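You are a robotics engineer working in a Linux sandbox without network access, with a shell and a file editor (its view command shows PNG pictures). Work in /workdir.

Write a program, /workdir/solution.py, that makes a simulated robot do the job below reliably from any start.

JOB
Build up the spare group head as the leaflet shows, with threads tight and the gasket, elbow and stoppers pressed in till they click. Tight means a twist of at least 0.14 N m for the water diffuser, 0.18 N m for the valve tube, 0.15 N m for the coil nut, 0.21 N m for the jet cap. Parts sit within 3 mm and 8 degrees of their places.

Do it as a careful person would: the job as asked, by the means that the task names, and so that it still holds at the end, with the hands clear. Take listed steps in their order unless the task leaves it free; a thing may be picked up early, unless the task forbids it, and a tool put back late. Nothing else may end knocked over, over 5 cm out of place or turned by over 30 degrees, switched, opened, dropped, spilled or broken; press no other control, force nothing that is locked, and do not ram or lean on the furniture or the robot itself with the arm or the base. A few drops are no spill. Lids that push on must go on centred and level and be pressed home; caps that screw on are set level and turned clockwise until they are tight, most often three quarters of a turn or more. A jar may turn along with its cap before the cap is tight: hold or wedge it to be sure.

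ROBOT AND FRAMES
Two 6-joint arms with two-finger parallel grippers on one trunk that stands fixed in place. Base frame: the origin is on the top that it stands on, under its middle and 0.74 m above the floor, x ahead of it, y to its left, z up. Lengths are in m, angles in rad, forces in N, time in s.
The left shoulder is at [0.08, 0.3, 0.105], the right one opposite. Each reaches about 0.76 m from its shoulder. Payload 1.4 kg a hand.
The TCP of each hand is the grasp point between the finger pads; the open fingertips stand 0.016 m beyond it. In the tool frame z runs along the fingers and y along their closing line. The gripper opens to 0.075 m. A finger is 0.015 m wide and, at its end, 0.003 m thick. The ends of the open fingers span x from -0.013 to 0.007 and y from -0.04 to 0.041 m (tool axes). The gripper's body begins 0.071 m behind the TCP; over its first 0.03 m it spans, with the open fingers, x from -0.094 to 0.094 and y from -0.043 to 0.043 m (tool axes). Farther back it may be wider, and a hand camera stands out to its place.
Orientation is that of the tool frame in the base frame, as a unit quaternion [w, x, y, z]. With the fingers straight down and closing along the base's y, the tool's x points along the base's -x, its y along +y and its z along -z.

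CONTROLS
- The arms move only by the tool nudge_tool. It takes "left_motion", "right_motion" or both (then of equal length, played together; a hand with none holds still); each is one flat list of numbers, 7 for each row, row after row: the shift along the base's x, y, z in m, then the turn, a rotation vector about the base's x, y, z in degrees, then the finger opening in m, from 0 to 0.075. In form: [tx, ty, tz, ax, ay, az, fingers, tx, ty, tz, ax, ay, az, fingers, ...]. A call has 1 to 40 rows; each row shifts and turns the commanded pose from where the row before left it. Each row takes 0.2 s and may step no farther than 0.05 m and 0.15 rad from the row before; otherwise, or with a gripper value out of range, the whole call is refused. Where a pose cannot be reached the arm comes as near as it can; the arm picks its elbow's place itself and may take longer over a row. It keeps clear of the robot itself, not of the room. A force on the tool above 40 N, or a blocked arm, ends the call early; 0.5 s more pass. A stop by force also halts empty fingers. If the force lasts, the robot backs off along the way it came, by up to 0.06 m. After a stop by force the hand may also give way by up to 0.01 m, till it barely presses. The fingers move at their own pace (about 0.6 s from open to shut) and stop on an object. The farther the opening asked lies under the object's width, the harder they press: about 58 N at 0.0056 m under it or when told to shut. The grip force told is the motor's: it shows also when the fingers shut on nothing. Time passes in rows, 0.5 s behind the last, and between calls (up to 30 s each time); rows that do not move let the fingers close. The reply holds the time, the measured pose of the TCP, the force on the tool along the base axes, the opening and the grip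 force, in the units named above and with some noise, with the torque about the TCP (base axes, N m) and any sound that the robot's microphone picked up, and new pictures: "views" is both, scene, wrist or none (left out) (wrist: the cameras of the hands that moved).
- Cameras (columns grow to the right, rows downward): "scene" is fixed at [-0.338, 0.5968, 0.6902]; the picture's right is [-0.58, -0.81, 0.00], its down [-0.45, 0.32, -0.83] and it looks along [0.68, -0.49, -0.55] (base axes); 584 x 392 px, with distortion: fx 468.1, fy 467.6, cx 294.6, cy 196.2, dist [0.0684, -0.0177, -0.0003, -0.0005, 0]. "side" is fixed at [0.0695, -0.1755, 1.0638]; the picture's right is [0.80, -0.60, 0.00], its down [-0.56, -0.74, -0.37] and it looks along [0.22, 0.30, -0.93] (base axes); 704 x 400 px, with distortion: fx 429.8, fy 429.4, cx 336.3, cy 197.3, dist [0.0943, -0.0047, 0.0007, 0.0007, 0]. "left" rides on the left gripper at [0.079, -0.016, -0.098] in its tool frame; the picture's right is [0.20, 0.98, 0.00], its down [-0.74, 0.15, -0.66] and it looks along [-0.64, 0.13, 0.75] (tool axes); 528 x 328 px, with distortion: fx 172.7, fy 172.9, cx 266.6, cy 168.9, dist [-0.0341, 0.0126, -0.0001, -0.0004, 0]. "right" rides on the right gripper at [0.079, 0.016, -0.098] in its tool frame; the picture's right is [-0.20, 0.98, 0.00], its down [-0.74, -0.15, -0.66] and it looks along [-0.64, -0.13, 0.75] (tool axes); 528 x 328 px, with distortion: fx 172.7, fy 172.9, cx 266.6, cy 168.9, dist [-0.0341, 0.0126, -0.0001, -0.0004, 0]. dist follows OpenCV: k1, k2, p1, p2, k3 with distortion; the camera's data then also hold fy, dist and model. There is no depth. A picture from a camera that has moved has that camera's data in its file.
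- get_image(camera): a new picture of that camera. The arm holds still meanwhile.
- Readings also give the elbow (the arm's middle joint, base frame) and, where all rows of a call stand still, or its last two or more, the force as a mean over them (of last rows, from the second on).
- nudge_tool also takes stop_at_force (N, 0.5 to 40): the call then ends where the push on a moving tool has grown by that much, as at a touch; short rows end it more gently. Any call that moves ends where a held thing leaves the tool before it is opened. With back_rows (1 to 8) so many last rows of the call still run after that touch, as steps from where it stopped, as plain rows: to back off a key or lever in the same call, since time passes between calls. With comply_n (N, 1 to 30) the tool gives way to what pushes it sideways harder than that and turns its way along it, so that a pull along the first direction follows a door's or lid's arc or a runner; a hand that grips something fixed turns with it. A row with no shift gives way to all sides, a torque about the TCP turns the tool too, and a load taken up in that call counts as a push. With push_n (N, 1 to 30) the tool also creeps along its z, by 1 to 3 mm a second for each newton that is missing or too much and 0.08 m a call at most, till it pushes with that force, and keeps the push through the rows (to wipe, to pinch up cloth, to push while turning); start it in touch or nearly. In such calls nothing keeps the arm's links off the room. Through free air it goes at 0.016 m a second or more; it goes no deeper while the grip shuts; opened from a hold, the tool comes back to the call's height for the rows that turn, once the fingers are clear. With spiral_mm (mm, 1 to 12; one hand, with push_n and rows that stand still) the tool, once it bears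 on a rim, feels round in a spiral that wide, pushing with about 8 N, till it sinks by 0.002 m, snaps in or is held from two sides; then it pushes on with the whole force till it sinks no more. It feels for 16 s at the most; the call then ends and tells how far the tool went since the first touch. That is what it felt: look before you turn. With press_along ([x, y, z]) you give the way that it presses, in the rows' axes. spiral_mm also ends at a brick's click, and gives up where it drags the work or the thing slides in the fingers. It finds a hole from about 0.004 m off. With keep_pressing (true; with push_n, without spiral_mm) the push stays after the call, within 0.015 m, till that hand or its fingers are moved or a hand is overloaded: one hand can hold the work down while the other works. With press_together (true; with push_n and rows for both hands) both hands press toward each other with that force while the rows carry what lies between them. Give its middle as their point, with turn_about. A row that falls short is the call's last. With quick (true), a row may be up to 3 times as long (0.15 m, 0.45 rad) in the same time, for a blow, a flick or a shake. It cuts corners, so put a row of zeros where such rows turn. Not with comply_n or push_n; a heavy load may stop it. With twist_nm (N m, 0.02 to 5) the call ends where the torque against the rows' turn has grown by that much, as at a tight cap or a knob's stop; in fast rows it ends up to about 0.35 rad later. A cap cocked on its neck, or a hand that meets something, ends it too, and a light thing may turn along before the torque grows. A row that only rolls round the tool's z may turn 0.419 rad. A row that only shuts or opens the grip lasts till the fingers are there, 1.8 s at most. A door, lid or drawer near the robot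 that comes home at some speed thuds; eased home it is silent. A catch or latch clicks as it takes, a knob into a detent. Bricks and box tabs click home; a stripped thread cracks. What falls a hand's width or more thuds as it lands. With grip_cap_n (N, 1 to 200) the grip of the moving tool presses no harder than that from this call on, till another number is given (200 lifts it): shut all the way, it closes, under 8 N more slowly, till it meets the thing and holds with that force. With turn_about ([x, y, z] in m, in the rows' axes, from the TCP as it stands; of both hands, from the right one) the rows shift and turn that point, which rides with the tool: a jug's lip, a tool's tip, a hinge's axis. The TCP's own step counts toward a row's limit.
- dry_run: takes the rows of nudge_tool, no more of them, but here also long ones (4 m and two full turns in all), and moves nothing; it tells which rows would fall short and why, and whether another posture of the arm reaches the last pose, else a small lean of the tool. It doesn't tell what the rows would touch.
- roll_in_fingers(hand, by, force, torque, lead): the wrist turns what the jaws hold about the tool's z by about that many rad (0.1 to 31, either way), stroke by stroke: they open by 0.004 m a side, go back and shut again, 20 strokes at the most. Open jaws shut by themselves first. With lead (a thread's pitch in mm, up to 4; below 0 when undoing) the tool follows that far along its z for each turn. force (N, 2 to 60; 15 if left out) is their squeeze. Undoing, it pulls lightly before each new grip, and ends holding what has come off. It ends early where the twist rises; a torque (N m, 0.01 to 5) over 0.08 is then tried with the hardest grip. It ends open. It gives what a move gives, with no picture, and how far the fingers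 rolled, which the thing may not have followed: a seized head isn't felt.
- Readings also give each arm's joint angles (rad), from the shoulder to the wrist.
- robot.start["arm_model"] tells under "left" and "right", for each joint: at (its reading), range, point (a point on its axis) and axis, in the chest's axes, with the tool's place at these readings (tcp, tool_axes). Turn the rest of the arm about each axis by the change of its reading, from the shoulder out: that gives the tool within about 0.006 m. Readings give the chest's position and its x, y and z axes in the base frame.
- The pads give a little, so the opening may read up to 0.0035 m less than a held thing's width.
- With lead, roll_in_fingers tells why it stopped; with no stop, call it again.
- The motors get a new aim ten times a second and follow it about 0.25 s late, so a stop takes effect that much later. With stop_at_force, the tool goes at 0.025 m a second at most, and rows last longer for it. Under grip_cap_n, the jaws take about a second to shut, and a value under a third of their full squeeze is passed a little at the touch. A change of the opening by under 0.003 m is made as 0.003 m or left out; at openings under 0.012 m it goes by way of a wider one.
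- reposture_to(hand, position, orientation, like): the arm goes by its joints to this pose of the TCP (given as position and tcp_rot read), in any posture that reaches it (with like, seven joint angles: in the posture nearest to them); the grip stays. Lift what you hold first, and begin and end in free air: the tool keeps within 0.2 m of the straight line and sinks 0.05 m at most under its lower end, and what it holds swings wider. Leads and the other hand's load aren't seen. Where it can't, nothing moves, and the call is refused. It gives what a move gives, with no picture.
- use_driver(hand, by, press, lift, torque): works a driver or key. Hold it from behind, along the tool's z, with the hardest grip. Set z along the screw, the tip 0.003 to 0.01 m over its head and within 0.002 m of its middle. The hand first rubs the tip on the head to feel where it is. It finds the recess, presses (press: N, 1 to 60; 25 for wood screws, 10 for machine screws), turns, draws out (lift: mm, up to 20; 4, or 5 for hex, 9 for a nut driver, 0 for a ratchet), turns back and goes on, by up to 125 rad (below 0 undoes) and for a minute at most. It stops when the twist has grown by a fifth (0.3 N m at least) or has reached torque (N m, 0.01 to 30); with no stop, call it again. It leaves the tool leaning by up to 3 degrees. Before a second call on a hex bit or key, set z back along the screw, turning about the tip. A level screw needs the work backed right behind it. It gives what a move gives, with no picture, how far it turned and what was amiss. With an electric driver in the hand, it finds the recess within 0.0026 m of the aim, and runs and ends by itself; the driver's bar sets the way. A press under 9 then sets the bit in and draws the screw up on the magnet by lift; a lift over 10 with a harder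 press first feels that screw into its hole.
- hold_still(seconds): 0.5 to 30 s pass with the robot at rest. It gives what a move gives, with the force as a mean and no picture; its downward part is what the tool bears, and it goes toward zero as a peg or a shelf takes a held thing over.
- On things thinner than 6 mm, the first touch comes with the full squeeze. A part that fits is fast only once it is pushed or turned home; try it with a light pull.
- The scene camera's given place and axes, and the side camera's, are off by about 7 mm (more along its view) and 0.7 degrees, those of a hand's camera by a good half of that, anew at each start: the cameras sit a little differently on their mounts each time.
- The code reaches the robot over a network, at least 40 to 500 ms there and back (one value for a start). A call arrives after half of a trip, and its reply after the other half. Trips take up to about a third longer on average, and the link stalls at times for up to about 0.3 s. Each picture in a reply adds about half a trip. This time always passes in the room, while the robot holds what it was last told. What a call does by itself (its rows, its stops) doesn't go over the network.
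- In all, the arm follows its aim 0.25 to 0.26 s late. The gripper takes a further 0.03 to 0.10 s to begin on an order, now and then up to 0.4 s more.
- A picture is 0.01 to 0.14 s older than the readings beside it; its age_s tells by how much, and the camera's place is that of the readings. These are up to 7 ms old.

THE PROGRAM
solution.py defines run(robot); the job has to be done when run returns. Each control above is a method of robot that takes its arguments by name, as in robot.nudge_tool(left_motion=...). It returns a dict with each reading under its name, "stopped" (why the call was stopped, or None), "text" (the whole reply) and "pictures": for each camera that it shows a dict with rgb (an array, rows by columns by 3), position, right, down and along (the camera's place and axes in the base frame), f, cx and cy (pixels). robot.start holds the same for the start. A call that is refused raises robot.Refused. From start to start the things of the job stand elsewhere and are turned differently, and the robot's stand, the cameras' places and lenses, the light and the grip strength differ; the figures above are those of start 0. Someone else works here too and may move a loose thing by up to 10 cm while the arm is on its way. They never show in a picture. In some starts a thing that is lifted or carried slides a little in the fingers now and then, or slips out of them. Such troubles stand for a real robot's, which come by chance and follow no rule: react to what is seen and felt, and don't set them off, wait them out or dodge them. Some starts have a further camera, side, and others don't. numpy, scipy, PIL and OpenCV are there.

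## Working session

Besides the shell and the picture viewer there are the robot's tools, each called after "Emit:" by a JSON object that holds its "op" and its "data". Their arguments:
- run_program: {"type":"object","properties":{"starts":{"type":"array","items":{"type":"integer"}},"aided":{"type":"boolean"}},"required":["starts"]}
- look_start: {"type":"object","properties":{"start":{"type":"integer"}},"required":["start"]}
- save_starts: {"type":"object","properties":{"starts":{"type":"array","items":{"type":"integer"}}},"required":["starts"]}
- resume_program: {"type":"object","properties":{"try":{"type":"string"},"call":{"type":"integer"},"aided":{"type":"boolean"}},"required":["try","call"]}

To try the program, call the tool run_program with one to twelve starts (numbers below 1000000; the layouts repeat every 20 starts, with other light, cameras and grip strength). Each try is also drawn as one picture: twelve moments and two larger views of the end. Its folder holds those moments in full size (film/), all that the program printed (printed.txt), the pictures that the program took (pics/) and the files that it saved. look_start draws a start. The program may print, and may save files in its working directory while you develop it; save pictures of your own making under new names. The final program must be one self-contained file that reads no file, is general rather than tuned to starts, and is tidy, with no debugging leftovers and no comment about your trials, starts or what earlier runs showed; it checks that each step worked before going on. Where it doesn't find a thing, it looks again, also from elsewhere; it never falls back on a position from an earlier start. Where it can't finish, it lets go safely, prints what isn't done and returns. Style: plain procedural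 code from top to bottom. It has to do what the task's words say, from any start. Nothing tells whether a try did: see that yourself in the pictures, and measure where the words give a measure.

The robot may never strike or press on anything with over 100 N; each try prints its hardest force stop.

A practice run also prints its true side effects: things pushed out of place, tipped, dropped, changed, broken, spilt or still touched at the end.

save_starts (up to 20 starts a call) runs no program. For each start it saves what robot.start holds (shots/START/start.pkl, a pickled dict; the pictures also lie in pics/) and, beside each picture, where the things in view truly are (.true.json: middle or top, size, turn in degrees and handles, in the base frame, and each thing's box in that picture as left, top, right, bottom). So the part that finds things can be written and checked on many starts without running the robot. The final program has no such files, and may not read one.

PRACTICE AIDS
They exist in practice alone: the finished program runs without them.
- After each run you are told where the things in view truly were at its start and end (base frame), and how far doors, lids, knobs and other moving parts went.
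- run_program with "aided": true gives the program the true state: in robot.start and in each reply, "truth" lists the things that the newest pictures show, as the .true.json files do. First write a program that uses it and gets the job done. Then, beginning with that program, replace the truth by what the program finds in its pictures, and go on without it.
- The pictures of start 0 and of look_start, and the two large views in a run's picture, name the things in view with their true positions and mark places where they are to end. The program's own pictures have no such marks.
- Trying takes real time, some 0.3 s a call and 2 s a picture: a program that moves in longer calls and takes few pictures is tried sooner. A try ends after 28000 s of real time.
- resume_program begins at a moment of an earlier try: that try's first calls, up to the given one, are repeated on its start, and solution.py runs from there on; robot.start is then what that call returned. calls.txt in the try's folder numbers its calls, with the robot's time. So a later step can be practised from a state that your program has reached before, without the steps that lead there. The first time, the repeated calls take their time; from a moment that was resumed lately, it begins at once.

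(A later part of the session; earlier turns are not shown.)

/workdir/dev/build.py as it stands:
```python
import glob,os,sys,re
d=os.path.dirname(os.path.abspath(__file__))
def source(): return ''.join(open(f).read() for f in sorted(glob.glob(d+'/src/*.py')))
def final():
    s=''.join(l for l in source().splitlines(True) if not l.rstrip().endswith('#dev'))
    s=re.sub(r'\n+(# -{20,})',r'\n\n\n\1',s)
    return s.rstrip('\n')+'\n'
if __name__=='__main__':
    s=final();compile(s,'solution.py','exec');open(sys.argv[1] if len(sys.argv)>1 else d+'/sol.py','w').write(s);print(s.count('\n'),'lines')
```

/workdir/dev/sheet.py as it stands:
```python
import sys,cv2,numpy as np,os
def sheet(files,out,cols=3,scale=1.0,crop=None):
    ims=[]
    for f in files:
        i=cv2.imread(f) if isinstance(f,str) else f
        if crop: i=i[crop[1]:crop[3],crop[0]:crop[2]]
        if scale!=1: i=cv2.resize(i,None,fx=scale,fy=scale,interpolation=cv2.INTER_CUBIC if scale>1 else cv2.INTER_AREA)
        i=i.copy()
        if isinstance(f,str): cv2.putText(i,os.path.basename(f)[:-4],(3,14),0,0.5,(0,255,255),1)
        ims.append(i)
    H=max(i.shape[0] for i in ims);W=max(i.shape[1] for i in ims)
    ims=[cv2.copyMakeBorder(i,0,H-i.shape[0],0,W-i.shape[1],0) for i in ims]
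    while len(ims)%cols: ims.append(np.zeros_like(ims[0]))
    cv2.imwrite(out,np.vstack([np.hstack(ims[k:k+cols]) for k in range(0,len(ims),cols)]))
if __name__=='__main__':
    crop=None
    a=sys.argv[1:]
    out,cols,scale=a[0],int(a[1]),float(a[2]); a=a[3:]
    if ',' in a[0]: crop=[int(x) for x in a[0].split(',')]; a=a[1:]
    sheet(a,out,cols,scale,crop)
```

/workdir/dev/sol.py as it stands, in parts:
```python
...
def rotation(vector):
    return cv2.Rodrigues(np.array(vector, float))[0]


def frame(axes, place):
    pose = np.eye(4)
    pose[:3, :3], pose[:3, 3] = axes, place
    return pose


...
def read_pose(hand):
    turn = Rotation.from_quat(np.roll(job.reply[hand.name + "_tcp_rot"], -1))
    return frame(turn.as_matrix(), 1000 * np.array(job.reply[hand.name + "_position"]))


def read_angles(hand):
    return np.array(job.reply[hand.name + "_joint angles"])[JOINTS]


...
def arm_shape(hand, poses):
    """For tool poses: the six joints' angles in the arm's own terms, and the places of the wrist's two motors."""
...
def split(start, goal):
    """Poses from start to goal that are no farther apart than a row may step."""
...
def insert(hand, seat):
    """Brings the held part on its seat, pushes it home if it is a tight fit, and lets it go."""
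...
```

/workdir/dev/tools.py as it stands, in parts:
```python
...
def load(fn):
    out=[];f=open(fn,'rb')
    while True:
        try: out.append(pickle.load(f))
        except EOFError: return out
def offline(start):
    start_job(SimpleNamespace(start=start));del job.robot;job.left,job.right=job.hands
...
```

```bash
cd /workdir; cat > dev/t44.py <<'E'
import sys; sys.path.insert(0,'/workdir/dev')
from tools import *
run='/workdir/runs/'+sys.argv[1];h=sys.argv[2];a,b=int(sys.argv[3]),int(sys.argv[4])
log={e[0]:e for e in load(run+'/log.pkl')};snaps=dict(load(run+'/snaps.pkl'))
for n in range(a,b+1):
    vars(job).update(snaps[n]);job.left,job.right=job.hands;hand=getattr(job,h);job.reply={**job.reply,**log[n][3]}
    ang=lambda P:np.degrees(arm_shape(hand,P[None])[0][0]-hand.shape_at_zero+hand.zero).round(1)
    print(n,'read',np.degrees(read_angles(hand)).round(1),'fromPose',ang(read_pose(hand)),'aim',ang(hand.aim),'sag',hand.sag[:3].round(),np.degrees(hand.sag[3:]).round(1))
    kw=log[n+1][2]
    if 'reach' in log[n+1][3]['text']:
        P=hand.aim
        for r in np.reshape(kw[h+'_motion'],(-1,7)):
            P=frame(rotation(np.radians(r[3:6]))@P[:3,:3],P[:3,3]+1000*r[:3]);print('     row',ang(P))
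E
python dev/t44.py 045_start12 right 227 239;  python dev/t44.py 045_start12 right 277 282
```

```text
227 read [  62.7   40.1   60.6   73.5   89.8 -110. ] fromPose [  62.7   40.1   60.7   73.5   89.8 -110. ] aim [  62.9   39.7   62.    73.1   89.6 -109.8] sag [-1.  0. -1.] [-0.6  0.1  0.1]
228 read [  62.5   40.1   60.2   73.8   89.9 -110. ] fromPose [  62.6   40.    60.3   73.8   89.9 -109.9] aim [  62.6   39.3   61.8   72.4   89.6 -110. ] sag [-1.  0. -1.] [-0.6  0.1  0.1]
229 read [  62.6   40.1   60.5   73.2   89.9 -109.9] fromPose [  62.6   40.    60.6   73.2   89.9 -109.9] aim [  62.6   39.3   61.8   72.4   89.6 -110. ] sag [1. 1. 1.] [-0.3 -0.1 -0.1]
     row [  61.1   43.1   52.3   81.1   85.2 -109.5]
     row [  59.5   48.    40.7   90.6   80.7 -109.3]
     row [  59.5   48.    40.7   90.6   80.7 -109.3]
     row [  59.5   48.    40.7   90.6   80.7 -109.3]
230 read [  59.9   45.4   45.7   83.1   82.  -109.7] fromPose [  59.9   45.6   45.4   83.3   81.9 -109.7] aim [  59.9   45.6   45.4   83.3   81.9 -109.7] sag [0. 0. 0.] [0. 0. 0.]
231 read [  59.9   45.4   45.7   83.1   82.  -109.7] fromPose [  60.    45.5   45.4   83.3   82.  -109.7] aim [  59.9   45.5   45.4   83.3   81.9 -109.7] sag [0. 0. 0.] [0. 0. 0.]
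232 read [  60.    46.4   44.6   83.1   81.9 -109.5] fromPose [  60.    46.4   44.4   83.1   81.9 -109.4] aim [  59.9   45.5   45.4   83.3   81.9 -109.7] sag [0. 0. 0.] [0. 0. 0.]
     row [  60.    46.5   42.6   85.    81.9 -109.6]
     row [  60.    47.7   39.4   86.9   81.9 -109.4]
233 read [  60.    46.2   44.    83.    81.9 -109.3] fromPose [  60.    46.2   44.    83.    82.  -109.2] aim [  60.    46.2   44.    83.    82.  -109.2] sag [0. 0. 0.] [0. 0. 0.]
234 read [  60.    46.2   44.    83.    81.9 -109.3] fromPose [  60.    46.2   44.    83.1   82.  -109.2] aim [  60.    46.2   44.    83.    82.  -109.2] sag [0. 0. 0.] [0. 0. 0.]
235 read [  60.    45.9   44.8   83.1   81.9 -109.3] fromPose [  60.    45.9   44.7   83.2   82.  -109.3] aim [  60.    46.2   44.    83.    82.  -109.2] sag [0. 0. 0.] [0. 0. 0.]
     row [  60.    46.6   42.    84.9   82.  -109.2]
     row [  60.    47.1   39.7   87.    82.  -109.3]
236 read [  60.    45.4   44.8   83.2   81.9 -109.3] fromPose [  60.1   45.4   44.8   83.2   81.9 -109.3] aim [  60.1   45.4   44.8   83.2   81.9 -109.3] sag [0. 0. 0.] [0. 0. 0.]
237 read [  60.    45.4   45.    83.2   81.9 -109.3] fromPose [  60.    45.4   45.    83.2   82.  -109.3] aim [  60.1   45.4   44.9   83.2   82.  -109.3] sag [0. 0. 0.] [0. 0. 0.]
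238 read [  60.    44.9   45.9   83.3   81.9 -109.3] fromPose [  60.1   45.    45.7   83.4   82.  -109.3] aim [  60.1   45.4   44.9   83.2   82.  -109.3] sag [0. 0. 0.] [0. 0. 0.]
     row [  60.1   45.7   43.    85.1   82.  -109.3]
     row [  60.1   46.1   40.8   87.1   82.  -109.2]
239 read [  60.    44.    46.3   83.4   81.9 -109.3] fromPose [  60.1   44.2   45.9   83.6   81.9 -109.2] aim [  60.1   44.2   45.9   83.6   81.9 -109.2] sag [0. 0. 0.] [-0.  0.  0.]
277 read [58.3 38.5 61.3 59.4 89.6  5.8] fromPose [58.3 38.5 61.2 59.5 89.5  5.7] aim [59.7 46.5 47.  66.9 93.4  6.5] sag [ -8. -16.  -2.] [2.7 2.3 0.6]
278 read [58.3 38.5 61.3 59.4 89.6  5.7] fromPose [58.2 38.6 61.1 59.5 89.5  5.7] aim [59.7 46.5 47.  66.9 93.4  6.5] sag [ -8. -17.  -2.] [2.7 2.3 0.6]
     row [59.4 47.8 44.2 69.1 91.  -0.4]
     row [59.2 49.4 40.8 71.8 88.8 -7.3]
     row [ 59.1  51.5  36.5  75.1  86.9 -14.1]
     row [ 59.1  54.1  31.1  79.3  85.2 -21. ]
     row [ 59.1  58.1  23.   84.9  83.9 -27.9]
     row [ 59.2  62.6  13.7  91.1  82.8 -34.8]
     row [ 59.4  62.5  13.7  92.7  82.  -41.7]
     row [ 59.6  62.5  13.7  94.4  81.5 -48.6]
     row [ 59.8  62.5  13.7  95.9  81.2 -55.5]
     row [ 60.   62.4  13.7  97.5  81.2 -62.4]
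     row [ 60.3  62.3  13.7  99.   81.4 -69.3]
     row [ 60.5  62.1  13.7 100.3  81.7 -76.2]
     row [ 60.8  62.   13.7 101.5  82.2 -83.1]
     row [ 61.   61.8  13.7 102.6  82.9 -90. ]
     row [ 61.1  61.5  13.7 103.6  83.6 -96.9]
     row [ 61.1  61.5  13.7 103.6  83.6 -96.9]
     row [ 61.1  61.5  13.7 103.6  83.6 -96.9]
279 read [ 58.3  54.5  29.1  79.   77.8 -43. ] fromPose [ 58.3  54.2  29.6  78.6  77.8 -42.9] aim [ 58.3  54.2  29.6  78.6  77.8 -42.9] sag [0. 0. 0.] [0. 0. 0.]
280 read [ 58.3  54.5  29.4  79.   77.8 -42.9] fromPose [ 58.3  54.6  29.1  79.1  77.8 -43. ] aim [ 58.3  54.3  29.5  78.7  77.8 -42.9] sag [0. 0. 0.] [0. 0. 0.]
281 read [ 58.3  55.2  27.5  78.2  77.8 -43. ] fromPose [ 58.3  55.3  27.2  78.4  77.8 -42.9] aim [ 58.3  54.3  29.5  78.7  77.8 -42.9] sag [0. 0. 0.] [0. 0. 0.]
282 read [ 58.2  56.5  25.5  77.7  77.9 -43.3] fromPose [ 58.2  56.8  24.9  78.   78.  -43.2] aim [ 58.3  55.4  27.1  78.4  77.8 -42.9] sag [ 5.  6. -1.] [ 1.  -0.9  0.2]
```

```bash
cd /workdir; python dev/t44.py 045_start12 right 240 277 | grep -v row | cut -c1-200 | awk 'NR%2==1'; cat > dev/t45.py <<'E'
import sys; sys.path.insert(0,'/workdir/dev')
from tools import *
for run in sorted(glob.glob('/workdir/runs/045_start*')):
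    log=load(run+'/log.pkl');offline(log[0][3])
    for h in job.hands:
        A=np.degrees([np.array(r[h.name+'_joint angles'])[JOINTS] for n,nm,kw,r in log])
        print(run[-7:],h.name,A.min(0).round(),A.max(0).round())
    S=np.array([[h.sag for h in d['hands']] for n,d in load(run+'/snaps.pkl')])
    print('   sag max',np.abs(S[:,:,:3]).max(0).round(1).ravel(),np.degrees(np.abs(S[:,:,3:]).max(0)).round(1).ravel())
E
python dev/t45.py
```

```text
240 read [-50.4  -7.7  99.2  72.2  84.6   1.7] fromPose [-50.5  -7.7  99.2  72.2  84.6   1.7] aim [-44.5  -7.1  98.3  73.9  90.    7.1] sag [0. 0. 0.] [-0.  0.  0.]
242 read [-50.5  -7.7  99.2  72.2  84.7   1.7] fromPose [-50.4  -7.7  99.2  72.2  84.7   1.8] aim [-44.5  -7.1  98.3  73.9  90.    7.1] sag [0. 0. 0.] [-0.  0.  0.]
244 read [-50.5  -7.7  99.1  72.2  84.7   1.8] fromPose [-50.4  -7.7  99.2  72.2  84.7   1.7] aim [-44.5  -7.1  98.3  73.9  90.    7.1] sag [0. 0. 0.] [-0.  0.  0.]
246 read [-50.5  -7.7  99.1  72.2  84.7   1.8] fromPose [-50.4  -7.7  99.1  72.3  84.7   1.7] aim [-44.5  -7.1  98.3  73.9  90.    7.1] sag [0. 0. 0.] [-0.  0.  0.]
248 read [-50.5  -7.7  99.1  72.2  84.7   1.8] fromPose [-50.4  -7.7  99.1  72.3  84.7   1.7] aim [-44.5  -7.1  98.3  73.9  90.    7.1] sag [0. 0. 0.] [-0.  0.  0.]
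250 read [-50.5  -7.7  99.1  72.2  84.7   1.8] fromPose [-50.5  -7.7  99.1  72.3  84.7   1.7] aim [-44.5  -7.1  98.3  73.9  90.    7.1] sag [0. 0. 0.] [-0.  0.  0.]
252 read [-50.5  -7.7  99.1  72.2  84.7   1.8] fromPose [-50.5  -7.7  99.1  72.3  84.7   1.7] aim [-44.5  -7.1  98.3  73.9  90.    7.1] sag [0. 0. 0.] [-0.  0.  0.]
254 read [-50.5  -7.7  99.1  72.2  84.7   1.8] fromPose [-50.4  -7.7  99.1  72.3  84.7   1.7] aim [-44.5  -7.1  98.3  73.9  90.    7.1] sag [ -8. -14.   0.] [ 1.2 -3.8  0.6]
256 read [ 17.3   3.  114.6  42.9  87.   -1.7] fromPose [ 17.4   2.9 114.7  42.9  87.1  -1.8] aim [ 21.6   6.3 110.6  44.2  92.3   1.3] sag [ -9. -15.  -1.] [3.9 0.7 0.4]
258 read [ 17.2   3.6 118.9  37.5  87.7  -1.3] fromPose [ 17.4   3.6 118.9  37.5  87.8  -1.2] aim [ 21.3   7.6 114.4  39.6  92.8   2.1] sag [ -8. -14.   1.] [3.9 0.2 0.8]
260 read [ 17.4   4.9 120.3  35.2  87.9  -1.1] fromPose [ 17.4   4.8 120.3  35.2  87.9  -1.1] aim [ 21.4   8.8 116.1  37.   92.8   2. ] sag [ -8. -14.   2.] [ 4.  -0.   0.6]
262 read [ 17.3   3.3 115.9  42.3  87.9  -1.1] fromPose [ 17.3   3.3 115.8  42.3  87.9  -1.1] aim [ 21.5   6.4 111.3  44.1  93.    2.2] sag [-10. -15.  -5.] [3.8 1.  0.5]
264 read [58.1 42.2 48.3 70.  89.4  5.6] fromPose [58.1 42.2 48.3 70.  89.4  5.6] aim [59.6 53.5 26.  81.5 93.3  6.3] sag [ -8. -16.  -7.] [2.2 2.7 0.5]
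266 read [58.2 39.2 55.6 64.6 89.5  5.7] fromPose [58.2 39.2 55.7 64.4 89.5  5.7] aim [59.6 47.5 39.8 72.7 93.5  6.5] sag [ -8. -16.  -6.] [2.4 2.7 0.7]
268 read [58.2 39.4 55.1 64.7 89.6  6. ] fromPose [58.2 39.3 55.2 64.6 89.7  6. ] aim [59.6 48.6 38.3 73.4 93.5  6.7] sag [ -8. -16.  -2.] [2.7 2.3 0.6]
270 read [58.2 39.8 55.3 64.1 89.5  5.8] fromPose [58.2 39.9 55.1 64.3 89.5  5.8] aim [59.5 48.6 39.7 72.2 93.2  6.3] sag [ -8. -16.  -2.] [2.7 2.3 0.6]
272 read [58.3 39.8 58.5 61.7 89.5  5.8] fromPose [58.2 39.8 58.4 61.8 89.4  5.8] aim [59.6 47.  44.4 69.  93.2  6.3] sag [ -8. -16.  -2.] [2.7 2.3 0.6]
274 read [57.9 38.7 60.9 59.7 89.4  5.7] fromPose [57.9 38.7 61.  59.7 89.4  5.7] aim [59.5 46.1 47.9 66.  93.2  6.4] sag [ -8. -16.  -2.] [2.7 2.3 0.6]
276 read [58.3 38.5 61.4 59.3 89.6  5.8] fromPose [58.3 38.6 61.2 59.4 89.6  5.8] aim [59.9 47.3 47.2 66.  93.4  6.6] sag [ -8. -16.  -2.] [2.7 2.3 0.6]
start10 left [ -47.  -15.   72.   49.   89. -107.] [ 76.  29. 134.  87. 101. 108.]
start10 right [ -47.  -19.   32.   35.   69. -100.] [ 59.  54. 138.  84. 101. 109.]
   sag max [4.6 7.2 6.7 6.7 8.8 6.4] [1.1 0.9 0.8 0.9 0.6 0.7]
start11 left [ -47.  -26.   35.   49.   80. -110.] [ 74.  56. 138.  84. 101. 111.]
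start11 right [-47. -30.  29.  28.  85. -89.] [ 70.  53. 147.  86. 103.  65.]
   sag max [3.7 2.7 7.3 3.7 5.2 5.9] [0.5 0.8 0.8 1.1 0.7 0.8]
start12 left [ -47.  -22.   42.   45.   85. -112.] [ 66.  53. 135.  82. 105. 109.]
start12 right [ -56.  -22.   25.   35.   74. -110.] [ 63.  56. 140.  86. 105.  76.]
   sag max [ 6.4 11.9  5.4 17.3 30.   8.6] [0.8 0.7 1.6 8.5 8.4 2.9]
start13 left [ -47.  -15.   33.   36.   65. -107.] [ 69.  58. 133.  84. 110. 108.]
start13 right [ -47.  -15.   72.   45.   87. -101.] [ 77.  26. 130.  82. 101.  93.]
   sag max [3.3 2.5 5.8 3.6 5.3 3.3] [1.2 1.3 0.7 0.8 0.9 0.7]
start14 left [ -47.  -15.   37.   41.   65. -107.] [ 72.  56. 133.  82. 111. 110.]
start14 right [ -47.  -15.   64.   39.   88. -107.] [ 77.  36. 127.  82. 101. 104.]
   sag max [5.2 4.3 7.9 4.8 4.3 4.5] [0.8 0.9 0.8 0.9 0.7 0.7]
_start6 left [ -47.  -31.   41.   41.   74. -112.] [ 77.  52. 142.  86. 117. 106.]
_start6 right [ -51.  -49.   50.   34.   76. -110.] [ 64.  46. 157.  84. 127.  80.]
   sag max [ 5.3  7.2  6.7  5.8  7.1 22.1] [1.  0.9 1.  2.8 2.4 1.4]
```

```bash
cd /workdir; cat dev/t35.py; for k in 10 11 14; do awk '/^STEP coil nut/,/^DONE coil nut/' runs/045_start$k/notes.txt | grep -E "stroke|tighten|DONE" | tail -6 | cut -c1-220; done
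```

```text
from tools import *
import re
run='/workdir/runs/'+sys.argv[1];txt=open(run+'/notes.txt').read()
g=lambda n:int(re.search(r'STEP %s (\d+)'%n,txt)[1])
last=None
for n,nm,kw,r in load(run+'/log.pkl'):
    if g('solenoid coil')-18<=n<=g('solenoid coil') or g('drain elbow')-19<=n<=g('drain elbow')+1 or n in(g('coil washer'),g('coil nut')):
        h='left' if 'left_motion' in kw else 'right';m=np.reshape(kw[h+'_motion'],(-1,7))
        y=lambda x:' '.join('%d'%t['yaw'] for t in truth(x,r)) or '-'
        q=Rotation.from_quat(np.roll(r[h+'_tcp_rot'],-1)).as_matrix()
        print(n,'%.1f'%r['clock'],h[0],'cmd %.0f'%m[:,5].sum(),'hand %.1f'%yaw_of(q),'Mz',r[h+'_wrist_torque'][2],'F',r[h+'_wrist_force'],'w %.1f'%(1000*r[h+'_width']),'tube',y('valve tube'),'coil',y('solenoid coil'),'washer',y('coil washer'),'nut',y('coil nut'),'seal',y('valve seal'))
  stroke 622 left 1365 230 [ 2.5  1.7 19.4] 22.1 [-0.22, -0.05, 0.06] <8.5 0.7 z101-110 y129 t0> <8.2 -4.3 z61-97 y6 t0>
  stroke 629 left 1593 230 [ 3.5  1.4 19.8] 22.1 [-0.04, 0.08, 0.03] <8.5 0.7 z100-109 y-96 t0> <8.2 -4.3 z61-97 y6 t0>
  stroke 633 left 1820 230 [ 1.9  1.7 18.5] 22.1 [-0.19, -0.12, 0.01] <8.5 0.7 z99-109 y39 t0> <8.2 -4.3 z61-97 y6 t0>
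  stroke 638 left 2048 230 [ 0.2  1.6 18.4] 22.1 [-0.03, -0.01, -0.01] <8.5 0.7 z98-108 y-95 t0> <8.2 -4.3 z61-97 y4 t0>
  tighten [0.   0.13 0.14 0.13 0.12 0.19 0.19 0.24 0.28 0.23 0.29 0.34 0.36] <8.5 0.7 z98-108 y-114 t0> <6.8 -4.4 z61-97 y-5 t0><8.5 0.7 z51-120 y-132 t0>
DONE coil nut <8.5 0.7 z98-108 y-114 t0>
  stroke 604 left 1438 240 [-0.2 -2.3 18.4] 23.7 [-0.01, 0.1, 0.0] <8.1 -0.2 z100-110 y62 t0> <8.6 -5.1 z61-97 y6 t0>
  stroke 610 left 1678 240 [ 0.1 -1.7 18.7] 22.1 [-0.18, -0.02, 0.08] <8.1 -0.2 z99-109 y-180 t0> <8.6 -5.1 z61-97 y6 t0>
  stroke 615 left 1917 240 [ 0.3 -1.7 18.3] 22.1 [-0.02, -0.01, 0.03] <8.1 -0.2 z99-108 y-46 t0> <8.6 -5.1 z61-97 y6 t0>
  stroke 621 left 2157 240 [ 0.9 -0.5 18.2] 22.1 [0.06, 0.22, -0.08] <8.1 -0.2 z98-108 y-62 t0> <8.6 -5.1 z61-97 y4 t0>
  tighten [0.   0.08 0.15 0.22 0.18 0.14 0.19 0.18 0.25 0.26 0.22 0.29 0.42 0.38] <8.1 -0.2 z98-108 y-82 t0> <7.6 -5.2 z61-97 y-5 t0><8.1 -0.2 z51-120 y158 t0>
DONE coil nut <8.1 -0.2 z98-108 y-83 t0>
  stroke 590 left 1365 230 [ 1.   0.5 18.6] 21.9 [0.04, 0.13, 0.05] <8.1 0.0 z101-110 y-18 t0> <8.6 -4.1 z61-97 y6 t0>
  stroke 595 left 1593 230 [ 1.5  0.7 17.9] 22.2 [-0.05, 0.01, 0.04] <8.1 0.0 z100-109 y116 t0> <8.6 -4.1 z61-97 y6 t0>
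  stroke 600 left 1820 230 [ 0.7  0.2 17.4] 21.9 [-0.31, -0.11, 0.04] <8.1 0.0 z99-109 y-108 t0> <8.6 -4.1 z61-97 y6 t0>
  stroke 605 left 2048 230 [-0.1  0.8 17.8] 21.9 [-0.03, 0.09, -0.03] <8.1 0.0 z98-108 y124 t0> <7.6 -4.0 z61-97 y2 t0>
  tighten [0.   0.1  0.11 0.13 0.16 0.18 0.22 0.21 0.24 0.24 0.28 0.28 0.38 0.44] <8.1 0.0 z98-108 y103 t0> <7.6 -4.0 z61-97 y-7 t0><8.1 0.0 z51-120 y60 t0>
DONE coil nut <8.1 0.0 z98-108 y103 t0>
```

```bash
cd /workdir/dev; python t35.py 045_start14 | cut -c1-150; python t35.py 045_start10 | tail -22 | cut -c1-150
```

```text
449 891.1 l cmd -0 hand 58.8 Mz 0.0 F [0.9, -1.7, 0.7] w 37.2 tube 88 coil -90 washer -90 nut -90 seal -154
450 893.2 l cmd 0 hand 58.8 Mz 0.01 F [-0.6, 0.6, 0.1] w 25.8 tube 88 coil -90 washer -90 nut -90 seal -154
451 902.1 l cmd -176 hand -116.8 Mz 0.08 F [0.2, -0.3, -0.1] w 25.8 tube -87 coil -90 washer -90 nut -90 seal -154
452 903.7 l cmd -52 hand -126.3 Mz -0.04 F [0.0, 0.7, 0.2] w 25.8 tube -97 coil -90 washer -90 nut -90 seal -154
453 904.9 l cmd -2 hand -126.6 Mz 0.1 F [-0.1, 0.2, -0.3] w 25.8 tube -97 coil -90 washer -90 nut -90 seal -154
454 906.2 l cmd -2 hand -127.5 Mz 0.2 F [-0.7, -0.2, 0.4] w 25.8 tube -98 coil -90 washer -90 nut -90 seal -154
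455 907.5 l cmd -2 hand -129.3 Mz 0.32 F [-0.3, -0.9, 0.8] w 25.8 tube -98 coil -90 washer -90 nut -90 seal -154
456 908.8 l cmd -2 hand -130.8 Mz 0.29 F [0.1, 0.7, 1.5] w 25.8 tube -99 coil -90 washer -90 nut -90 seal -154
457 910.0 l cmd -2 hand -133.3 Mz 0.27 F [-0.6, 1.1, 0.5] w 25.8 tube -99 coil -90 washer -90 nut -90 seal -154
458 911.2 l cmd -2 hand -135.3 Mz 0.22 F [-0.2, 0.3, -0.2] w 25.8 tube -99 coil -90 washer -90 nut -90 seal -154
459 912.5 l cmd -2 hand -138.0 Mz 0.22 F [0.2, -0.4, 0.3] w 25.5 tube -99 coil -90 washer -90 nut -90 seal -154
460 913.7 l cmd -2 hand -140.2 Mz 0.09 F [-0.4, 0.3, -0.1] w 25.5 tube -99 coil -90 washer -90 nut -90 seal -154
461 915.0 l cmd -2 hand -141.9 Mz 0.17 F [0.4, 0.9, 0.1] w 25.2 tube -99 coil -90 washer -90 nut -90 seal -154
462 916.3 l cmd -2 hand -143.4 Mz 0.27 F [-0.1, 0.1, -0.2] w 25.2 tube -99 coil -90 washer -90 nut -90 seal -154
463 917.5 l cmd -2 hand -144.7 Mz 0.35 F [1.1, 1.2, 1.0] w 25.2 tube -100 coil -90 washer -90 nut -90 seal -155
464 918.8 l cmd -2 hand -146.6 Mz 0.56 F [2.2, -2.6, 1.1] w 25.2 tube -100 coil -90 washer -90 nut -90 seal -155
465 920.0 l cmd -2 hand -148.3 Mz 0.48 F [-1.5, -1.4, 1.8] w 25.2 tube -102 coil -90 washer -90 nut -90 seal -155
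466 921.5 l cmd 4 hand -148.0 Mz -0.1 F [0.3, 1.6, -0.5] w 25.2 tube -102 coil -90 washer -90 nut -90 seal -155
467 922.9 l cmd 0 hand -147.7 Mz -0.01 F [0.4, 1.6, -0.5] w 37.2 tube -102 coil -90 washer -90 nut -90 seal -155
501 978.7 l cmd -0 hand -77.7 Mz 0.0 F [-0.4, -0.4, -0.5] w 41.7 tube -102 coil -167 washer -90 nut -90 seal -155
529 1022.9 l cmd 0 hand -52.4 Mz 0.01 F [-0.4, 0.6, -0.1] w 29.1 tube -102 coil -167 washer -75 nut -90 seal -155
601 1175.3 l cmd 0 hand -168.3 Mz 0.01 F [-0.4, 1.3, 0.6] w 36.0 tube -102 coil -167 washer -76 nut 79 seal -155
602 1178.4 l cmd 228 hand 59.3 Mz -0.02 F [-0.2, 1.0, -0.2] w 36.0 tube -102 coil -167 washer -76 nut 79 seal -155
603 1179.4 l cmd -0 hand 58.9 Mz 0.02 F [0.5, 0.1, -0.2] w 36.0 tube -102 coil -167 washer -76 nut 79 seal -155
604 1181.4 l cmd -0 hand 59.1 Mz -0.06 F [0.8, 0.6, -0.3] w 22.2 tube -102 coil -167 washer -76 nut 81 seal -155
605 1189.8 l cmd -160 hand -71.0 Mz -0.03 F [-0.2, -0.1, 0.5] w 21.9 tube -105 coil -171 washer -80 nut -49 seal -155
606 1191.0 l cmd -2 hand -71.6 Mz 0.1 F [-0.7, 1.0, -0.8] w 21.9 tube -105 coil -171 washer -80 nut -49 seal -155
607 1192.3 l cmd -2 hand -73.3 Mz 0.11 F [-1.0, 0.5, 0.2] w 21.9 tube -106 coil -171 washer -80 nut -51 seal -155
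608 1193.5 l cmd -2 hand -75.2 Mz 0.13 F [0.0, -0.8, 0.4] w 21.9 tube -106 coil -172 washer -81 nut -52 seal -155
609 1194.8 l cmd -2 hand -76.8 Mz 0.16 F [-0.1, -1.3, 1.0] w 21.9 tube -107 coil -173 washer -82 nut -54 seal -155
610 1196.0 l cmd -2 hand -78.7 Mz 0.18 F [-0.8, -0.5, -0.6] w 21.9 tube -107 coil -174 washer -83 nut -56 seal -155
611 1197.3 l cmd -2 hand -80.5 Mz 0.22 F [-0.7, 0.8, 0.6] w 21.9 tube -108 coil -174 washer -84 nut -58 seal -155
612 1198.6 l cmd -2 hand -82.5 Mz 0.21 F [-1.1, -1.0, 0.2] w 22.2 tube -109 coil -175 washer -85 nut -59 seal -155
613 1199.8 l cmd -2 hand -84.0 Mz 0.24 F [-2.0, -0.1, -0.1] w 22.2 tube -109 coil -176 washer -86 nut -61 seal -155
614 1201.0 l cmd -2 hand -85.9 Mz 0.24 F [0.6, -1.3, 0.6] w 22.2 tube -110 coil -177 washer -87 nut -63 seal -155
615 1202.3 l cmd -2 hand -87.7 Mz 0.28 F [-1.4, 0.2, -0.4] w 22.2 tube -111 coil -178 washer -88 nut -64 seal -156
616 1203.7 l cmd -2 hand -89.7 Mz 0.28 F [-1.0, -0.7, 0.7] w 22.2 tube -112 coil -178 washer -89 nut -66 seal -156
617 1205.0 l cmd -2 hand -91.5 Mz 0.38 F [-0.6, -0.3, 0.6] w 22.2 tube -112 coil -179 washer -90 nut -68 seal -156
618 1206.3 l cmd -2 hand -93.4 Mz 0.44 F [-0.6, 0.4, 0.8] w 22.2 tube -113 coil -180 washer -91 nut -70 seal -156
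619 1207.5 l cmd 4 hand -93.3 Mz 0.02 F [0.5, -0.2, -1.1] w 22.2 tube -113 coil 180 washer -91 nut -70 seal -156
620 1209.0 l cmd -0 hand -93.3 Mz -0.03 F [0.3, 0.1, -0.3] w 36.0 tube -113 coil 180 washer -91 nut -70 seal -156
621 1214.0 l cmd 77 hand -16.3 Mz -0.03 F [-1.5, 1.0, -0.4] w 28.2 tube -113 coil 180 washer -91 nut -70 seal -156
549 975.2 r cmd -0 hand 60.9 Mz 0.04 F [0.6, -1.1, -0.4] w 30.8 tube -83 coil 45 washer -69 nut -90 seal -148
633 1150.2 l cmd -228 hand -168.9 Mz 0.01 F [-1.1, 1.3, 0.2] w 22.1 tube -83 coil 46 washer -69 nut 79 seal -148
634 1151.4 l cmd -0 hand -168.9 Mz -0.02 F [-0.3, -0.9, 0.6] w 36.1 tube -83 coil 46 washer -69 nut 79 seal -148
635 1158.7 l cmd 228 hand 59.0 Mz -0.01 F [0.9, 0.1, 0.3] w 36.1 tube -83 coil 46 washer -69 nut 79 seal -148
636 1159.5 l cmd -0 hand 58.8 Mz -0.01 F [-0.8, 1.1, -0.2] w 36.1 tube -83 coil 46 washer -69 nut 79 seal -148
637 1161.3 l cmd 0 hand 58.8 Mz -0.01 F [1.5, 0.2, 0.7] w 22.1 tube -83 coil 46 washer -69 nut 81 seal -148
638 1169.7 l cmd -160 hand -77.8 Mz -0.01 F [-0.1, 0.3, -0.2] w 22.1 tube -85 coil 44 washer -71 nut -55 seal -148
639 1170.7 l cmd -2 hand -78.4 Mz 0.13 F [-0.7, -0.2, 0.1] w 22.1 tube -85 coil 44 washer -72 nut -55 seal -148
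640 1171.7 l cmd -2 hand -79.8 Mz 0.14 F [-1.2, -0.1, -1.5] w 22.1 tube -85 coil 43 washer -72 nut -57 seal -148
641 1172.7 l cmd -2 hand -81.7 Mz 0.13 F [0.3, 0.1, -0.7] w 22.1 tube -86 coil 42 washer -73 nut -59 seal -148
642 1173.8 l cmd -2 hand -83.6 Mz 0.12 F [-0.6, -0.8, 0.5] w 22.1 tube -87 coil 41 washer -74 nut -60 seal -148
643 1174.8 l cmd -2 hand -85.7 Mz 0.19 F [-1.5, 0.3, 0.1] w 22.1 tube -88 coil 41 washer -75 nut -62 seal -148
644 1175.8 l cmd -2 hand -87.5 Mz 0.19 F [-1.4, 0.2, 0.4] w 22.1 tube -88 coil 40 washer -76 nut -64 seal -148
645 1176.8 l cmd -2 hand -89.2 Mz 0.24 F [-1.2, 0.2, -1.1] w 22.1 tube -89 coil 39 washer -77 nut -66 seal -148
646 1177.9 l cmd -2 hand -91.1 Mz 0.28 F [0.2, -0.7, 0.0] w 22.1 tube -90 coil 38 washer -78 nut -68 seal -148
647 1178.9 l cmd -2 hand -92.6 Mz 0.23 F [-0.7, -0.4, -0.4] w 22.1 tube -90 coil 38 washer -78 nut -69 seal -149
648 1179.9 l cmd -2 hand -94.5 Mz 0.29 F [0.5, 0.2, -0.1] w 22.1 tube -91 coil 37 washer -79 nut -71 seal -149
649 1180.9 l cmd -2 hand -96.3 Mz 0.34 F [-1.4, 0.6, -0.2] w 22.1 tube -92 coil 36 washer -80 nut -72 seal -149
650 1181.9 l cmd -2 hand -98.4 Mz 0.36 F [-0.9, -1.2, 0.3] w 22.1 tube -92 coil 35 washer -81 nut -74 seal -149
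651 1182.9 l cmd 3 hand -98.2 Mz 0.02 F [-0.7, 0.6, -0.8] w 22.1 tube -92 coil 35 washer -81 nut -74 seal -149
652 1184.2 l cmd 0 hand -98.2 Mz -0.03 F [0.1, 0.7, 0.6] w 36.1 tube -92 coil 35 washer -81 nut -74 seal -149
653 1189.7 l cmd 142 hand 43.5 Mz 0.0 F [-1.1, -0.7, -1.0] w 36.1 tube -92 coil 35 washer -81 nut -74 seal -149
```

```bash
cd /workdir; python - <<'E'
import re,glob,numpy as np
for f in sorted(glob.glob('runs/0[34]*_start*/notes.txt')):
    d={}
    L=open(f).read().split('\n')
    for a,b in zip(L,L[1:]):
        m=re.match(r'  stroke \d+ (\w+) .*\] \S+ \[(.*?)\]',a)
        if m and not b.startswith('  tighten'): d.setdefault(m[1],[]).append(float(m[2].split(',')[2]))
    if sum(map(len,d.values()))>12: print(f[5:-10],{k:'%.3f+-%.3f n%d'%(np.mean(v),np.std(v),len(v)) for k,v in d.items()})
E
grep -h "tighten" runs/045_start1[0-4]/notes.txt | cut -c1-110
```

```text
033_start20 {'left': '0.038+-0.029 n13'}
034_start1 {'left': '0.088+-0.051 n8', 'right': '0.042+-0.018 n13'}
034_start2 {'left': '0.047+-0.020 n21'}
034_start5 {'left': '0.049+-0.045 n20', 'right': '0.048+-0.022 n13'}
038_start0 {'left': '0.032+-0.019 n17', 'right': '0.025+-0.025 n4'}
038_start3 {'left': '0.030+-0.019 n8', 'right': '0.033+-0.026 n19'}
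038_start4 {'left': '0.024+-0.028 n25'}
038_start7 {'left': '0.044+-0.019 n17', 'right': '0.044+-0.016 n5'}
038_start8 {'left': '0.025+-0.027 n17', 'right': '0.013+-0.033 n8'}
045_start10 {'left': '0.035+-0.023 n21'}
045_start11 {'left': '0.037+-0.021 n21'}
045_start12 {'left': '0.037+-0.019 n24'}
045_start13 {'left': '0.034+-0.024 n17', 'right': '0.035+-0.021 n11'}
045_start14 {'left': '0.032+-0.028 n17', 'right': '0.026+-0.012 n5'}
045_start6 {'left': '0.042+-0.018 n26', 'right': '0.036+-0.019 n9'}
  tighten [0.   0.24 0.26 0.23 0.22 0.23 0.31 0.57 0.67] <-71.7 0.1 z44-56 y163 t0> 
  tighten [0.   0.13 0.21 0.29 0.42 0.48 0.51] <64.5 0.7 z50-76 y166 t0> 
  tighten [ 0.    0.11  0.27  0.15  0.14  0.08 -0.04] <7.8 -0.0 z51-120 y-116 t0> 
  tighten [0.   0.11 0.2  0.27 0.3  0.4  0.42 0.42 0.51 0.47] <7.8 -0.0 z51-120 y-123 t0> 
  tighten [0.   0.13 0.14 0.13 0.12 0.19 0.19 0.24 0.28 0.23 0.29 0.34 0.36] <8.5 0.7 z98-108 y-114 t0> <6.8 -
  tighten [0.   0.22 0.27 0.18 0.24 0.4  0.57 0.6 ] <-72.3 -0.6 z44-56 y-140 t0> 
  tighten [0.   0.11 0.21 0.27 0.41 0.45 0.53 0.58] <64.3 0.7 z50-76 y156 t0> 
  tighten [0.   0.09 0.15 0.22 0.22 0.31 0.32 0.39 0.4  0.48 0.44 0.41 0.37 0.32 0.27] <8.1 -0.2 z51-120 y167 
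  tighten [0.   0.08 0.15 0.22 0.18 0.14 0.19 0.18 0.25 0.26 0.22 0.29 0.42 0.38] <8.1 -0.2 z98-108 y-82 t0> <
  tighten [0.   0.1  0.18 0.19 0.25 0.21 0.22 0.47 0.42] <-72.5 -0.5 z44-56 y-71 t0> 
  tighten [0.   0.09 0.21 0.37 0.35 0.47 0.55 0.61] <63.9 1.0 z50-76 y-46 t0> 
  tighten [0.   0.14 0.26 0.28 0.29 0.29 0.27 0.21 0.12 0.17 0.12 0.08] <7.8 0.1 z51-120 y-77 t0> 
  tighten [ 0.    0.04  0.23  0.13 -0.01  0.04  0.16] <7.8 0.1 z51-120 y-76 t0> 
  tighten [ 0.    0.1   0.09  0.11 -0.03  0.17  0.28  0.27  0.26  0.34  0.37  0.4   0.44  0.43  0.34] <7.8 0.1
  tighten [0.   0.11 0.09 0.13 0.11 0.14 0.16] <7.8 0.1 z98-108 y-23 t0> <7.6 -4.9 z61-97 y1 t0><7.8 0.1 z51-1
  tighten [0.   0.13 0.21 0.2  0.25 0.33 0.32] <7.8 0.1 z98-108 y-34 t0> <7.0 -5.7 z61-97 y-4 t0><7.8 0.1 z51-
  tighten [0.   0.12 0.18 0.2  0.22 0.23 0.25 0.3  0.47 0.56] <-71.3 0.5 z44-56 y45 t0> 
  tighten [0.   0.14 0.29 0.35 0.46 0.51 0.65] <64.3 -0.7 z50-76 y82 t0> 
  tighten [0.   0.08 0.22 0.24 0.26 0.34 0.4  0.45 0.46] <8.1 0.2 z51-120 y95 t0> 
  tighten [0.   0.09 0.12 0.11 0.14 0.18 0.2  0.21 0.28 0.31 0.33] <8.1 0.2 z98-108 y100 t0> <7.5 -4.8 z61-97 
  tighten [0.   0.22 0.23 0.22 0.26 0.25 0.28 0.43 0.55] <-71.4 0.7 z44-56 y41 t0> 
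  tighten [0.   0.24 0.3  0.37 0.47 0.54 0.57] <64.5 0.1 z50-76 y153 t0> 
  tighten [0.   0.1  0.2  0.32 0.29 0.27 0.22 0.22 0.09 0.17 0.27 0.35 0.56 0.48] <8.1 0.0 z51-120 y71 t0> 
  tighten [0.   0.1  0.11 0.13 0.16 0.18 0.22 0.21 0.24 0.24 0.28 0.28 0.38 0.44] <8.1 0.0 z98-108 y103 t0> <7
```

```bash
cd /workdir; for f in runs/045_start1[0-4] runs/045_start6 runs/038_start[03478]; do echo $f; awk '/^STEP drain elbow/,/^END/' $f/notes.txt | grep -E "^STEP|push|snap|click|TROUBLE| open" | sed -E 's/  push [0-9]+ \[ *\S+ +\S+ +(\S+) *\] \[ *\S+ +\S+ +(\S+) *\].*/\1@\2/; s/.*(snap|click).*/CLICK/; s/STEP (\w+ \w+).*/\n  \1:/; s/  open.*/open/' | tr '\n' ' ' | cut -c1-400; echo; done
```

```text
runs/045_start10
   drain elbow: 1.4@2.5 1.5@8. 1.2@10.6 0.5@10.8 0.4@12.4 -0.2@15. -0.2@17. CLICK -1.6@17.5 open    red stopper: 1.6@2.6 1.4@2.7 1.3@7.9 0.8@5.8 0.6@8. 0.3@11.5 0.3@11.8 -0.3@11.8 -0.4@15.5 -0.7@15.9 -1.2@17.2 -1.4@19.6 -1.8@19.4 -1.9@21.2 CLICK -3.2@21.9 open    red stopper: -0.1@4.1 -0.3@5.3 -0.7@5.8 -1.1@8. -1.3@9.1 CLICK -2.5@8.8 open 

runs/045_start11
   drain elbow: 2.1@3.5 2.@4. 1.6@4.7 1.3@6.4 1.2@8.5 0.8@9.6 0.5@11. 0.4@14.6 -0.1@12.6 0.1@15.4 -0.5@16.5 CLICK -1.6@17.9 open    red stopper: CLICK open    red stopper: 1.4@4.3 1.@3.9 0.9@9.7 0.7@8. 0.4@9.3 0.2@9.1 -0.2@10.2 CLICK -0.8@13.4 open 

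runs/045_start12
   drain elbow: TROUBLE 693 the drain elbow is not where it was <213.4 -75.0 z6-27 y-39 t0> 1.9@8.4 1.5@8.4 1.2@11.6 0.8@14.4 0.4@18.1 CLICK -0.8@21. open    red stopper: 1.8@6.5 1.8@6.2 1.@7.2 0.7@8.2 0.2@8.9 -0.1@11. CLICK -1.2@12.6 open    red stopper: 1.4@3.5 0.7@8.7 0.6@6.6 0.2@8.3 CLICK -1.4@8.3 open 

runs/045_start13
   drain elbow: 1.9@7. 1.6@9.3 1.4@10. 1.@12.8 0.8@14.6 0.3@16.9 -0.1@19.9 CLICK -3.5@22.1 open    red stopper: 0.4@8.1 -0.1@11.5 -0.4@15.3 -0.5@18.3 CLICK -1.6@20.9 open    red stopper: 2.1@6.9 2.@7.2 CLICK 0.4@10.4 open 

runs/045_start14
   drain elbow: 1.8@5.7 1.4@7.9 1.1@11.4 0.7@14.3 0.4@17.3 -0.@18.2 -2.8@19.9 CLICK -4.1@21.2 open    red stopper: 1.5@7.6 0.9@8.1 0.7@10. 0.6@12.9 0.1@15.6 -0.@19. CLICK -0.9@20.9 open    red stopper: 2.2@5.1 2.1@7.1 1.4@9.3 1.4@10.6 1.1@12.3 0.8@15.3 CLICK -0.3@17. open 

runs/045_start6
   drain elbow: 0.8@7.4 0.6@5.6 0.3@10.8 0.@11.6 -0.3@14.9 -0.5@14.3 CLICK -1.5@16.8 open    red stopper: TROUBLE 919 the red stopper does not go on <103.4 30.3 z43-65 y-44 t3> TROUBLE 941 the red stopper does not go on <103.1 29.3 z43-65 y-42 t4> open -0.9@6.6 -1.3@7.5 -1.6@9.4 -1.8@12.3 -2.2@14.4 -2.4@16.3 -2.8@17.1 -3.4@19.8 CLICK -4.8@22.7 open    red stopper: TROUBLE 1014 the red stopper does

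runs/038_start0
   drain elbow: 1.5@6. 1.3@8. 1.1@12.7 0.7@15. 0.4@17.1 0.3@20.9 -1.1@21.9 CLICK -4.@21.6 open    red stopper: -0.7@6.7 -1.@7.9 -1.3@10.9 -1.5@12.4 CLICK -2.8@15.6 open    red stopper: 1.5@6.9 1.@6.9 CLICK -0.@9.1 open 

runs/038_start3
   drain elbow: 0.9@6.4 0.6@8.8 0.3@11.6 -0.2@15.1 -0.6@15.6 -0.9@19.3 CLICK -2.2@21. open    red stopper: 1.5@7.3 1.4@8.6 CLICK 0.1@10.3 open    red stopper: TROUBLE 680 the fingers missed the red stopper <109.6 31.4 z37-57 y108 t0> TROUBLE 712 the red stopper does not go on <109.6 31.4 z37-57 y108 t0> TROUBLE 729 the red stopper does not go on <109.6 31.4 z37-57 y108 t0> open TROUBLE 752 the fin

runs/038_start4
   drain elbow: 0.3@3.5 0.3@7.2 -0.2@6.4 -0.5@10. -0.6@10.9 -1.3@10.6 -1.5@15.3 -1.9@15.9 -2.1@18. CLICK -3.4@18.3 open    red stopper: 0.4@1.7 0.1@3. -0.3@3.2 -0.2@6.2 -0.6@7.8 -0.9@7.8 -1.1@11.1 -1.4@12. -1.7@12.4 -2.2@12.3 -2.8@13.6 -3.@17.4 CLICK -4.3@16.1 open    red stopper: 1.@3.5 1.@5.4 0.7@6.8 0.2@7.9 -0.3@8.1 -0.4@10.1 -0.5@12.3 -1.2@11.9 -1.5@13.7 -1.6@17.3 -2.1@17.2 -2.4@17.8 -3.@18.1 

runs/038_start7
   drain elbow: 0.9@6.1 0.6@7.7 0.3@10.3 -0.1@12.3 -0.5@15.2 -0.6@15.6 CLICK -1.6@18.3 open    red stopper: 0.3@8.2 CLICK -1.1@11.3 open    red stopper: CLICK 0.7@10.6 open 

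runs/038_start8
   drain elbow: 1.3@8. 0.9@11.1 0.9@13.6 0.6@14.5 -0.1@18.3 CLICK -1.1@20.3 open    red stopper: -0.1@1.2 -0.@3.2 0.1@5.6 -0.2@6.5 -0.4@9.3 -1.@11. -1.1@11.2 -1.5@12.6 CLICK -2.4@15.8 open    red stopper: 0.4@2.4 0.3@6.6 0.1@6. -0.4@10.6 -0.7@8.4 CLICK -1.6@11.4 open 
```

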